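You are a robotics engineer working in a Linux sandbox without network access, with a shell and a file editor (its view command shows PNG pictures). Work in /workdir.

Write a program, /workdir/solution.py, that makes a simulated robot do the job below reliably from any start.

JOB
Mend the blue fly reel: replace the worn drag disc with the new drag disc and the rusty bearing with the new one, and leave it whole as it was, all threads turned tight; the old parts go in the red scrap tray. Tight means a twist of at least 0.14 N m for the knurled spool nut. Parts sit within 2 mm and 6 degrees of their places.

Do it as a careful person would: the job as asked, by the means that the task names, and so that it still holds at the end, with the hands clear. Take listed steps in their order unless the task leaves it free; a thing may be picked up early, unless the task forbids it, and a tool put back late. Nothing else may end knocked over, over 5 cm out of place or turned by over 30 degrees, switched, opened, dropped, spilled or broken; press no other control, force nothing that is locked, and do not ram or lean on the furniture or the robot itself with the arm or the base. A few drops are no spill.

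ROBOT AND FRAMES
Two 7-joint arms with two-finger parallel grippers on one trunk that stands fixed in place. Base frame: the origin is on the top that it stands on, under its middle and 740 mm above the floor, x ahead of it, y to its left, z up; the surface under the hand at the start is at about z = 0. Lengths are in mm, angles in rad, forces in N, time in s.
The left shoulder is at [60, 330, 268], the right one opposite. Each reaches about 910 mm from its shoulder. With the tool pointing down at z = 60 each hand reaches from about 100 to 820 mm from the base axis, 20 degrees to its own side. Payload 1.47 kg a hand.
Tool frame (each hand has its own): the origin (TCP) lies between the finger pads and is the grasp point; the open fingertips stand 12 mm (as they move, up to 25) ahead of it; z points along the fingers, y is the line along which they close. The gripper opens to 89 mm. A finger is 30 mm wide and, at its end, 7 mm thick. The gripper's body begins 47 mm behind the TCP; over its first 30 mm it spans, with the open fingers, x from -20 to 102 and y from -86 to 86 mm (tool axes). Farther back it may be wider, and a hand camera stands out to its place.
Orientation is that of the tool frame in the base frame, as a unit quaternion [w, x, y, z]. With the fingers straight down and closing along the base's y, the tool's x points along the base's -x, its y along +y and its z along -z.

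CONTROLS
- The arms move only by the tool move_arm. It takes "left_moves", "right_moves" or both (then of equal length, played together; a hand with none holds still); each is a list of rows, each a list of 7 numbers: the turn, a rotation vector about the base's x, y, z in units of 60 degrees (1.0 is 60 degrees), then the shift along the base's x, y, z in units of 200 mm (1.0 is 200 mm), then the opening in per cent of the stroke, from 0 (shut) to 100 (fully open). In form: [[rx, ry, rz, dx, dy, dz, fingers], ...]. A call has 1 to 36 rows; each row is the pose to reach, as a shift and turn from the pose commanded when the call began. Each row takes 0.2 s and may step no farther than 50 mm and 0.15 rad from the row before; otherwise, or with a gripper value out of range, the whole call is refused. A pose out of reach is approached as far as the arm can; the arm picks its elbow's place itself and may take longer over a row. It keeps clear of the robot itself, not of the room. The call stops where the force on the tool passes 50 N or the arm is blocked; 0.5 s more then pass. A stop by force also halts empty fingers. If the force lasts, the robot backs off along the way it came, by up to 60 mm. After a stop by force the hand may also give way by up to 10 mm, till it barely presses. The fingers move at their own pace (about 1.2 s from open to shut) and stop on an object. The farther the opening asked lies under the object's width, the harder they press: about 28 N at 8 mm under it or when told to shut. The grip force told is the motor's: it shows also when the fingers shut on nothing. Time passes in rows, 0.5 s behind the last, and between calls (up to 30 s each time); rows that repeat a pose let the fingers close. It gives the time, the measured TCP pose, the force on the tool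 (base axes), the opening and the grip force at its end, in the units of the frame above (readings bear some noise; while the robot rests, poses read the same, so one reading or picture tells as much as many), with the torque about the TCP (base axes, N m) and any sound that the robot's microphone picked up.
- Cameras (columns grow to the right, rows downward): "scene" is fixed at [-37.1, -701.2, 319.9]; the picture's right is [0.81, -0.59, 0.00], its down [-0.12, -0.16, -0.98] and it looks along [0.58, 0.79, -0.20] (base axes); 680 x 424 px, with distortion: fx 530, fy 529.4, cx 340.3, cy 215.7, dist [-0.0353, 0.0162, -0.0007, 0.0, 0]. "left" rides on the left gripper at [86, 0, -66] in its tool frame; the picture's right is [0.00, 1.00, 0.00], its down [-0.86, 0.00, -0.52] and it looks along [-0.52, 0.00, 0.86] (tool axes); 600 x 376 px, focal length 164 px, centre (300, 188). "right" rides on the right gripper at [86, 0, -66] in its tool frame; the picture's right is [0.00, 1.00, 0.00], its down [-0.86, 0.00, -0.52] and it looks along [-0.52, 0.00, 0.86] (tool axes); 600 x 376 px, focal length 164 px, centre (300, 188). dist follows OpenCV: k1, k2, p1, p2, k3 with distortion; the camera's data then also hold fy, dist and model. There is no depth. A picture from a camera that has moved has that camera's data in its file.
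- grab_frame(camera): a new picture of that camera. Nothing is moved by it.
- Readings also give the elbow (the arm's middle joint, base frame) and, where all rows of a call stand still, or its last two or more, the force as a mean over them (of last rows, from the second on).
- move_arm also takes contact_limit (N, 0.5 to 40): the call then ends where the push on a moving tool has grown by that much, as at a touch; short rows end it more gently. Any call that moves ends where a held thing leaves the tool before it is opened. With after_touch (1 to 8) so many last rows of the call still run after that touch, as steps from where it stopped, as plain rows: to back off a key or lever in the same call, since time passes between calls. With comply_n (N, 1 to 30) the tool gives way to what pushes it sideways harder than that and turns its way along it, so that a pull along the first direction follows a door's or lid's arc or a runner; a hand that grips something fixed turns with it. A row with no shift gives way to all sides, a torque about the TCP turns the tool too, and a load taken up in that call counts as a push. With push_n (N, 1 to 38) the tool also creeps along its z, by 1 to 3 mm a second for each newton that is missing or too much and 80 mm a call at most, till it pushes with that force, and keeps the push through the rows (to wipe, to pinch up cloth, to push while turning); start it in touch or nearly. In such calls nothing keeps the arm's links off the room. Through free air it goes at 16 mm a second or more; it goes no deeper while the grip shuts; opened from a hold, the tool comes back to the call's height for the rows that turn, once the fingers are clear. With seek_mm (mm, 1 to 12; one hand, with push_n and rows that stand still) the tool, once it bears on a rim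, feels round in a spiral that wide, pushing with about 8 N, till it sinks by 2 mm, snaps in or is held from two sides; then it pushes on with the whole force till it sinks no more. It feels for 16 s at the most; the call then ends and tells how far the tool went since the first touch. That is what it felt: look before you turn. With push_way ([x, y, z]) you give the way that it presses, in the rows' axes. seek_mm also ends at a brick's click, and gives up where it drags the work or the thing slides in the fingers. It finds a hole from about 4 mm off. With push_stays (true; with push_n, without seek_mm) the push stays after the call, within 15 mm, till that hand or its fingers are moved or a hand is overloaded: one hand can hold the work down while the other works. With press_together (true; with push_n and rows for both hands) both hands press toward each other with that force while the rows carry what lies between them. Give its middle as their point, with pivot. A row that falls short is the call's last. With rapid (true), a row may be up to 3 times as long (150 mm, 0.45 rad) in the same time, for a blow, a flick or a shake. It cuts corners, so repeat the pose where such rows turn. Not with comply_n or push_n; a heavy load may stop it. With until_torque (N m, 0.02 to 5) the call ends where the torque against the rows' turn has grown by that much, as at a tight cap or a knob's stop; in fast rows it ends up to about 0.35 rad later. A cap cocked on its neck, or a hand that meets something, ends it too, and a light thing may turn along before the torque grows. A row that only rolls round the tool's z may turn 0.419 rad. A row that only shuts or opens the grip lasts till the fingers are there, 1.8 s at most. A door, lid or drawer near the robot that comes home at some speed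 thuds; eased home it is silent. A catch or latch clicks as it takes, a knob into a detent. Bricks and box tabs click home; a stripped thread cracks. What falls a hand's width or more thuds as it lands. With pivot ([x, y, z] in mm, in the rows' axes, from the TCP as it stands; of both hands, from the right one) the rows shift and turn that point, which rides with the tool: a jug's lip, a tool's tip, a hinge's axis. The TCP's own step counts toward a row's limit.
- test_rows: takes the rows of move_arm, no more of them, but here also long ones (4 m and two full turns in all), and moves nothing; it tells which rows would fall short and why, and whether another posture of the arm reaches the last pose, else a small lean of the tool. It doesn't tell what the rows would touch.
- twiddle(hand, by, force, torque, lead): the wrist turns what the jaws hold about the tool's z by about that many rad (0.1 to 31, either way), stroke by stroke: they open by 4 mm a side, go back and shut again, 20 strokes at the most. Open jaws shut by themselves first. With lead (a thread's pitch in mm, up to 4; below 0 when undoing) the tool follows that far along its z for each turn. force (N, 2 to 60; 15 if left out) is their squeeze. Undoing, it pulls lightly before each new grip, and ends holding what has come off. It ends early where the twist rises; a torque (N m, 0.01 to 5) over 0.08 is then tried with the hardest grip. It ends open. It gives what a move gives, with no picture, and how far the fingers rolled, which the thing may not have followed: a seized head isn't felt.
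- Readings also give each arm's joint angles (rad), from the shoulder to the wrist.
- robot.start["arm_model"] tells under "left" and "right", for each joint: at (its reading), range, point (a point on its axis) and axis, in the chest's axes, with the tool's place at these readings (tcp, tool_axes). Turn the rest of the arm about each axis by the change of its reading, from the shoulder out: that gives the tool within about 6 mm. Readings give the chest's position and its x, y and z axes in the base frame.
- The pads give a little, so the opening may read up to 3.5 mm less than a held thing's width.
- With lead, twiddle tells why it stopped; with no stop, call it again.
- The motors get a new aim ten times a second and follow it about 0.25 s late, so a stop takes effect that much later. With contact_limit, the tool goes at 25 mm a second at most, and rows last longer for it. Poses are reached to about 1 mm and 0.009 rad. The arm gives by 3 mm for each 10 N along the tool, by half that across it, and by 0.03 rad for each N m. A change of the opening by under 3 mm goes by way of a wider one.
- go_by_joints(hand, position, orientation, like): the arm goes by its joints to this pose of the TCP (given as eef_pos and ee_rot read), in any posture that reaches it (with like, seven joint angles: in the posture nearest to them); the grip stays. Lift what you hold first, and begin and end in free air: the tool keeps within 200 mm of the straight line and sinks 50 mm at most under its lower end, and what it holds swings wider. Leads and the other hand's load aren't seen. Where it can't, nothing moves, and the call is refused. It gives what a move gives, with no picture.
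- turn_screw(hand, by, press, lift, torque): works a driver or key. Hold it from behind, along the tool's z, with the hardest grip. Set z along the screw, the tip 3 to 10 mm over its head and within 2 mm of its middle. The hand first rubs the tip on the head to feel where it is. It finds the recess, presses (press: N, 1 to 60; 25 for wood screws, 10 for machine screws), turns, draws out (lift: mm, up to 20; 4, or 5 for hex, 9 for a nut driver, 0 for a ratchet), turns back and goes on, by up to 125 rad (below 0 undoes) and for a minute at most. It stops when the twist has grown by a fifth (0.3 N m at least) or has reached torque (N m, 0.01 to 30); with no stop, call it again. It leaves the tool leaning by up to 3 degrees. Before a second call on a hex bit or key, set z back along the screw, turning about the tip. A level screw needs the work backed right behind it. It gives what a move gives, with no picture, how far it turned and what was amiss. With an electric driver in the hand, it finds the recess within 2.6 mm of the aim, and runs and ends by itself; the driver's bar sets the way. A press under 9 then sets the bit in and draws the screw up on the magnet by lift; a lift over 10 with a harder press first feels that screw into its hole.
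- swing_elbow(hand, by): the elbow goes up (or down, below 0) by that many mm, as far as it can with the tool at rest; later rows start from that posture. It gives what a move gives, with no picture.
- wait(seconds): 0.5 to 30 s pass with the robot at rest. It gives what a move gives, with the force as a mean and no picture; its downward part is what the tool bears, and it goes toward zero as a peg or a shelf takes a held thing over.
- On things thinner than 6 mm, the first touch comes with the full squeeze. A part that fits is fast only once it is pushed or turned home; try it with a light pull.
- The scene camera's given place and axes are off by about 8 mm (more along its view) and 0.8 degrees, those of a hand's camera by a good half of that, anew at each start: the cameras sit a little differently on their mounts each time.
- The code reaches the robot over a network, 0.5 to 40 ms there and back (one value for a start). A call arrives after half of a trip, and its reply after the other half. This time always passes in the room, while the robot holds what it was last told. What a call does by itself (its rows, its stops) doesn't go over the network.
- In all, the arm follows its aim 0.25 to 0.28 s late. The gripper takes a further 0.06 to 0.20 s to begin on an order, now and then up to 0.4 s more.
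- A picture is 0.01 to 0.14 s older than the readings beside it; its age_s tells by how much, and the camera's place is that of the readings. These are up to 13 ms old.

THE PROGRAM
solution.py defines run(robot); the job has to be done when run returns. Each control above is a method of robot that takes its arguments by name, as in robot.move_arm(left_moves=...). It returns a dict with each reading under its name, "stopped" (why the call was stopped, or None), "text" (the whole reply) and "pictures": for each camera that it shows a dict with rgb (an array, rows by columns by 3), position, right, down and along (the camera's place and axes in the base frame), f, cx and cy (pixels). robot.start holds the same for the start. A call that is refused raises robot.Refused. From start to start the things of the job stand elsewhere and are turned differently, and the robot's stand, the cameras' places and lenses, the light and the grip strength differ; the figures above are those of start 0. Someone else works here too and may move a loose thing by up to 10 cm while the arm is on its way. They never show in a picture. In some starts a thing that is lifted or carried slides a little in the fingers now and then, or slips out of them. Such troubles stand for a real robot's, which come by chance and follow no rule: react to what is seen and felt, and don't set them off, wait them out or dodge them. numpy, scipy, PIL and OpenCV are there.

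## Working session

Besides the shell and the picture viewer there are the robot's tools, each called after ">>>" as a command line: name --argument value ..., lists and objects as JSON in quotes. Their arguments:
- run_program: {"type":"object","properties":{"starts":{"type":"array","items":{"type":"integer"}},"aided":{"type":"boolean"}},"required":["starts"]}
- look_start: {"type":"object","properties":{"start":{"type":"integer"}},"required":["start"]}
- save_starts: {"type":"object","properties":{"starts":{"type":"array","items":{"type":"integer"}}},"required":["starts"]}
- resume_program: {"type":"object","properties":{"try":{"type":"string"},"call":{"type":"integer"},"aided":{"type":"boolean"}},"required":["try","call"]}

Start 0 reads:
clock: 0.0
left_eef_pos: [420.9, 192.1, 311.3]
left_ee_rot: [0.0, 0.0, 1.0, 0.0]
left_ft_force: [0.3, -0.1, 0.4]
left_wrist_torque: [-0.01, -0.02, 0.02]
left_finger_gap: 88.7
left_finger_force: 0.0
left_joint angles: [1.086, -0.393, -0.599, 2.115, -0.223, 1.361, -2.571]
left_elbow: [55.6, 407.0, 555.9]
right_eef_pos: [375.8, -110.0, 348.6]
right_ee_rot: [0.0, 0.0, 1.0, 0.0]
right_ft_force: [0.8, 0.0, 0.6]
right_wrist_torque: [0.01, -0.01, -0.02]
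right_finger_gap: 88.8
right_finger_force: 0.0
right_joint angles: [0.977, -0.333, -0.305, 2.014, -0.099, 1.447, -2.44]
right_elbow: [44.9, -379.4, 558.5]
chest position: [0.1, 0.1, 267.9]
chest axes: [[1.0, 0.0004, 0.0], [-0.0004, 1.0, 0.0], [0.0, 0.0, 1.0]]
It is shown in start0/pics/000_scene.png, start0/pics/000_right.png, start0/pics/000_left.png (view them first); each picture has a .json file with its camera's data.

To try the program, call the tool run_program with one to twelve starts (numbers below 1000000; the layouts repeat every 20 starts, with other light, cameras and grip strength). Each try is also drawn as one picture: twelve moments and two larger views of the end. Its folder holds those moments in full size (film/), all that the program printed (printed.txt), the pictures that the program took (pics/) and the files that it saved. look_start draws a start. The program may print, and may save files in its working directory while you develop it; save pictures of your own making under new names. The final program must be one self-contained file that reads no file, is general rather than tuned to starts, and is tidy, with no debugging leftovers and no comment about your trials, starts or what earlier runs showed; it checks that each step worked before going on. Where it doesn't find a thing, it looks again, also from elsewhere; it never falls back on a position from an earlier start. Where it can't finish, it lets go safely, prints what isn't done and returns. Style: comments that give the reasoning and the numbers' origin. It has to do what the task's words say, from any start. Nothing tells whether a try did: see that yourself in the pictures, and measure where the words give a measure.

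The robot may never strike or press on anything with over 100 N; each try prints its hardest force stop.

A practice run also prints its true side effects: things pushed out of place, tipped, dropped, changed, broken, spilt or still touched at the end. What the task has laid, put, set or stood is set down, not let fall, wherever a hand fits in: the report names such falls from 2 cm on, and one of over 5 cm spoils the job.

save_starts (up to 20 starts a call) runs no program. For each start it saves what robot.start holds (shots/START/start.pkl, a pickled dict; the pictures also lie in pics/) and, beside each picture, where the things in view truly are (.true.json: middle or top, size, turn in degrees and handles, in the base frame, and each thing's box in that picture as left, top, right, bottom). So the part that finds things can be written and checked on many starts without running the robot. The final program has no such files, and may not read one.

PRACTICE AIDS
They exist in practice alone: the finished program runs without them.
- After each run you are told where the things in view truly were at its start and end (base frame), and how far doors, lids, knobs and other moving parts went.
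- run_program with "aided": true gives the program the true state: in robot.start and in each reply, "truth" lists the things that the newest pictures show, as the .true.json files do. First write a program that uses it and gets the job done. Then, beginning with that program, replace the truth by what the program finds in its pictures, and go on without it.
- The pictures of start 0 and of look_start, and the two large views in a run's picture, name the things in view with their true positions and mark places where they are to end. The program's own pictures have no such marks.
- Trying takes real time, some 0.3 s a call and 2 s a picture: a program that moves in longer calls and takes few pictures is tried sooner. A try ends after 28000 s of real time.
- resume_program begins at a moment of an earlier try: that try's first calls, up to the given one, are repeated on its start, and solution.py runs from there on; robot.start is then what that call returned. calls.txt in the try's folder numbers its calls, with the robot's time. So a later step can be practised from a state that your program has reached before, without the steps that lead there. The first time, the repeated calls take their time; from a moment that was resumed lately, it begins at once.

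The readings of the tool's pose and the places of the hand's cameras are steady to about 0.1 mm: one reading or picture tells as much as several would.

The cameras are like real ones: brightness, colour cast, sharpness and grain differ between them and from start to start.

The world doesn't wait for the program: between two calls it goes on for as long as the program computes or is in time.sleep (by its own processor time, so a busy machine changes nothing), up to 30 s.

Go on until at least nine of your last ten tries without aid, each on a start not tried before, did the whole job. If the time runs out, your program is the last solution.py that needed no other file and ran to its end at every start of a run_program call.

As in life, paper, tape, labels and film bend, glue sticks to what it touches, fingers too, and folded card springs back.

```bash
cd /workdir; ls -laR . | head -50; cat start0/pics/*.json; nproc; free -g
```

```text
.:
total 16
drwxr-xr-x  4 agent agent 4096 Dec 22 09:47 .
drwxr-xr-x 22 root  root  4096 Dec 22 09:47 ..
drwxr-xr-x  2 agent agent 4096 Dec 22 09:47 pics
drwxr-xr-x  3 agent agent 4096 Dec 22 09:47 start0

./pics:
total 8
drwxr-xr-x 2 agent agent 4096 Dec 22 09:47 .
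drwxr-xr-x 4 agent agent 4096 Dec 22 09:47 ..

./start0:
total 12
drwxr-xr-x 3 agent agent 4096 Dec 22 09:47 .
drwxr-xr-x 4 agent agent 4096 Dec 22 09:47 ..
drwxr-xr-x 2 agent agent 4096 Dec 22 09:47 pics

./start0/pics:
total 904
drwxr-xr-x 2 agent agent   4096 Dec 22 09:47 .
drwxr-xr-x 3 agent agent   4096 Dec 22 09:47 ..
-rw-r--r-- 1 agent agent    188 Jan  1  1970 000_left.json
-rw-r--r-- 1 agent agent 285554 Jan  1  1970 000_left.png
-rw-r--r-- 1 agent agent    193 Jan  1  1970 000_right.json
-rw-r--r-- 1 agent agent 274820 Jan  1  1970 000_right.png
-rw-r--r-- 1 agent agent    269 Jan  1  1970 000_scene.json
-rw-r--r-- 1 agent agent 337280 Jan  1  1970 000_scene.png
{"position": [334.7, 192.3, 376.7], "right": [0.0003, 1.0, 0.0009], "down": [0.856, -0.0007, 0.517], "along": [0.517, 0.0007, -0.856], "f": 164.3, "cx": 300.0, "cy": 188.0, "age_s": 0.043}{"position": [289.2, -110.3, 414.7], "right": [0.0007, 1.0, 0.0012], "down": [0.8563, -0.0012, 0.5165], "along": [0.5165, 0.0007, -0.8563], "f": 164.3, "cx": 300.0, "cy": 188.0, "age_s": 0.018}{"position": [-37.1, -701.2, 319.9], "right": [0.8091, -0.5877, 0.0], "down": [-0.1175, -0.1618, -0.9798], "along": [0.5759, 0.7927, -0.2], "f": 530.0, "cx": 340.3, "cy": 215.7, "fy": 529.4, "dist": [-0.0353, 0.0162, -0.0007, 0.0, 0], "model": "radial", "age_s": 0.046}2
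               total        used        free      shared  buff/cache   available
Mem:               3           0           3           0           0           3
Swap:              0           0           0
```

View /workdir/start0/pics/000_scene.png

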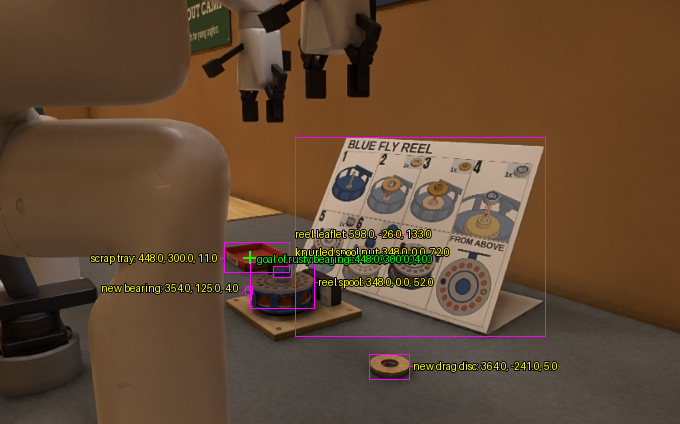

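View /workdir/start0/pics/000_right.png

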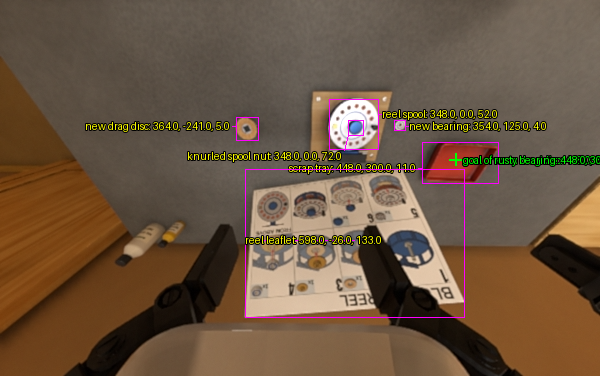

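View /workdir/start0/pics/000_left.png

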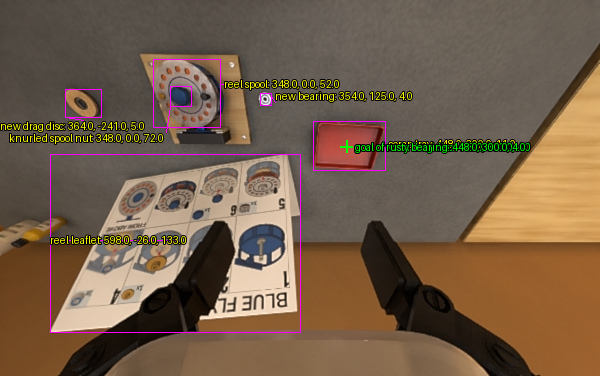

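>>> save_starts --starts '[0,1,2,3,4,5,6,7,8,9,10,11,12,13,14,15,16,17,18,19]'

```text
shots/0: start.pkl, pics/000_scene.true.json, pics/000_right.true.json, pics/000_left.true.json
shots/1: start.pkl, pics/000_scene.true.json, pics/000_right.true.json, pics/000_left.true.json
shots/2: start.pkl, pics/000_scene.true.json, pics/000_right.true.json, pics/000_left.true.json
shots/3: start.pkl, pics/000_scene.true.json, pics/000_right.true.json, pics/000_left.true.json
shots/4: start.pkl, pics/000_scene.true.json, pics/000_right.true.json, pics/000_left.true.json
shots/5: start.pkl, pics/000_scene.true.json, pics/000_right.true.json, pics/000_left.true.json
shots/6: start.pkl, pics/000_scene.true.json, pics/000_right.true.json, pics/000_left.true.json
shots/7: start.pkl, pics/000_scene.true.json, pics/000_right.true.json, pics/000_left.true.json
shots/8: start.pkl, pics/000_scene.true.json, pics/000_right.true.json, pics/000_left.true.json
shots/9: start.pkl, pics/000_scene.true.json, pics/000_right.true.json, pics/000_left.true.json
shots/10: start.pkl, pics/000_scene.true.json, pics/000_right.true.json, pics/000_left.true.json
shots/11: start.pkl, pics/000_scene.true.json, pics/000_right.true.json, pics/000_left.true.json
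shots/12: start.pkl, pics/000_scene.true.json, pics/000_right.true.json, pics/000_left.true.json
shots/13: start.pkl, pics/000_scene.true.json, pics/000_right.true.json, pics/000_left.true.json
shots/14: start.pkl, pics/000_scene.true.json, pics/000_right.true.json, pics/000_left.true.json
shots/15: start.pkl, pics/000_scene.true.json, pics/000_right.true.json, pics/000_left.true.json
shots/16: start.pkl, pics/000_scene.true.json, pics/000_right.true.json, pics/000_left.true.json
shots/17: start.pkl, pics/000_scene.true.json, pics/000_right.true.json, pics/000_left.true.json
start 18: the simulator could not run this start; take another
shots/19: start.pkl, pics/000_scene.true.json, pics/000_right.true.json, pics/000_left.true.json
```

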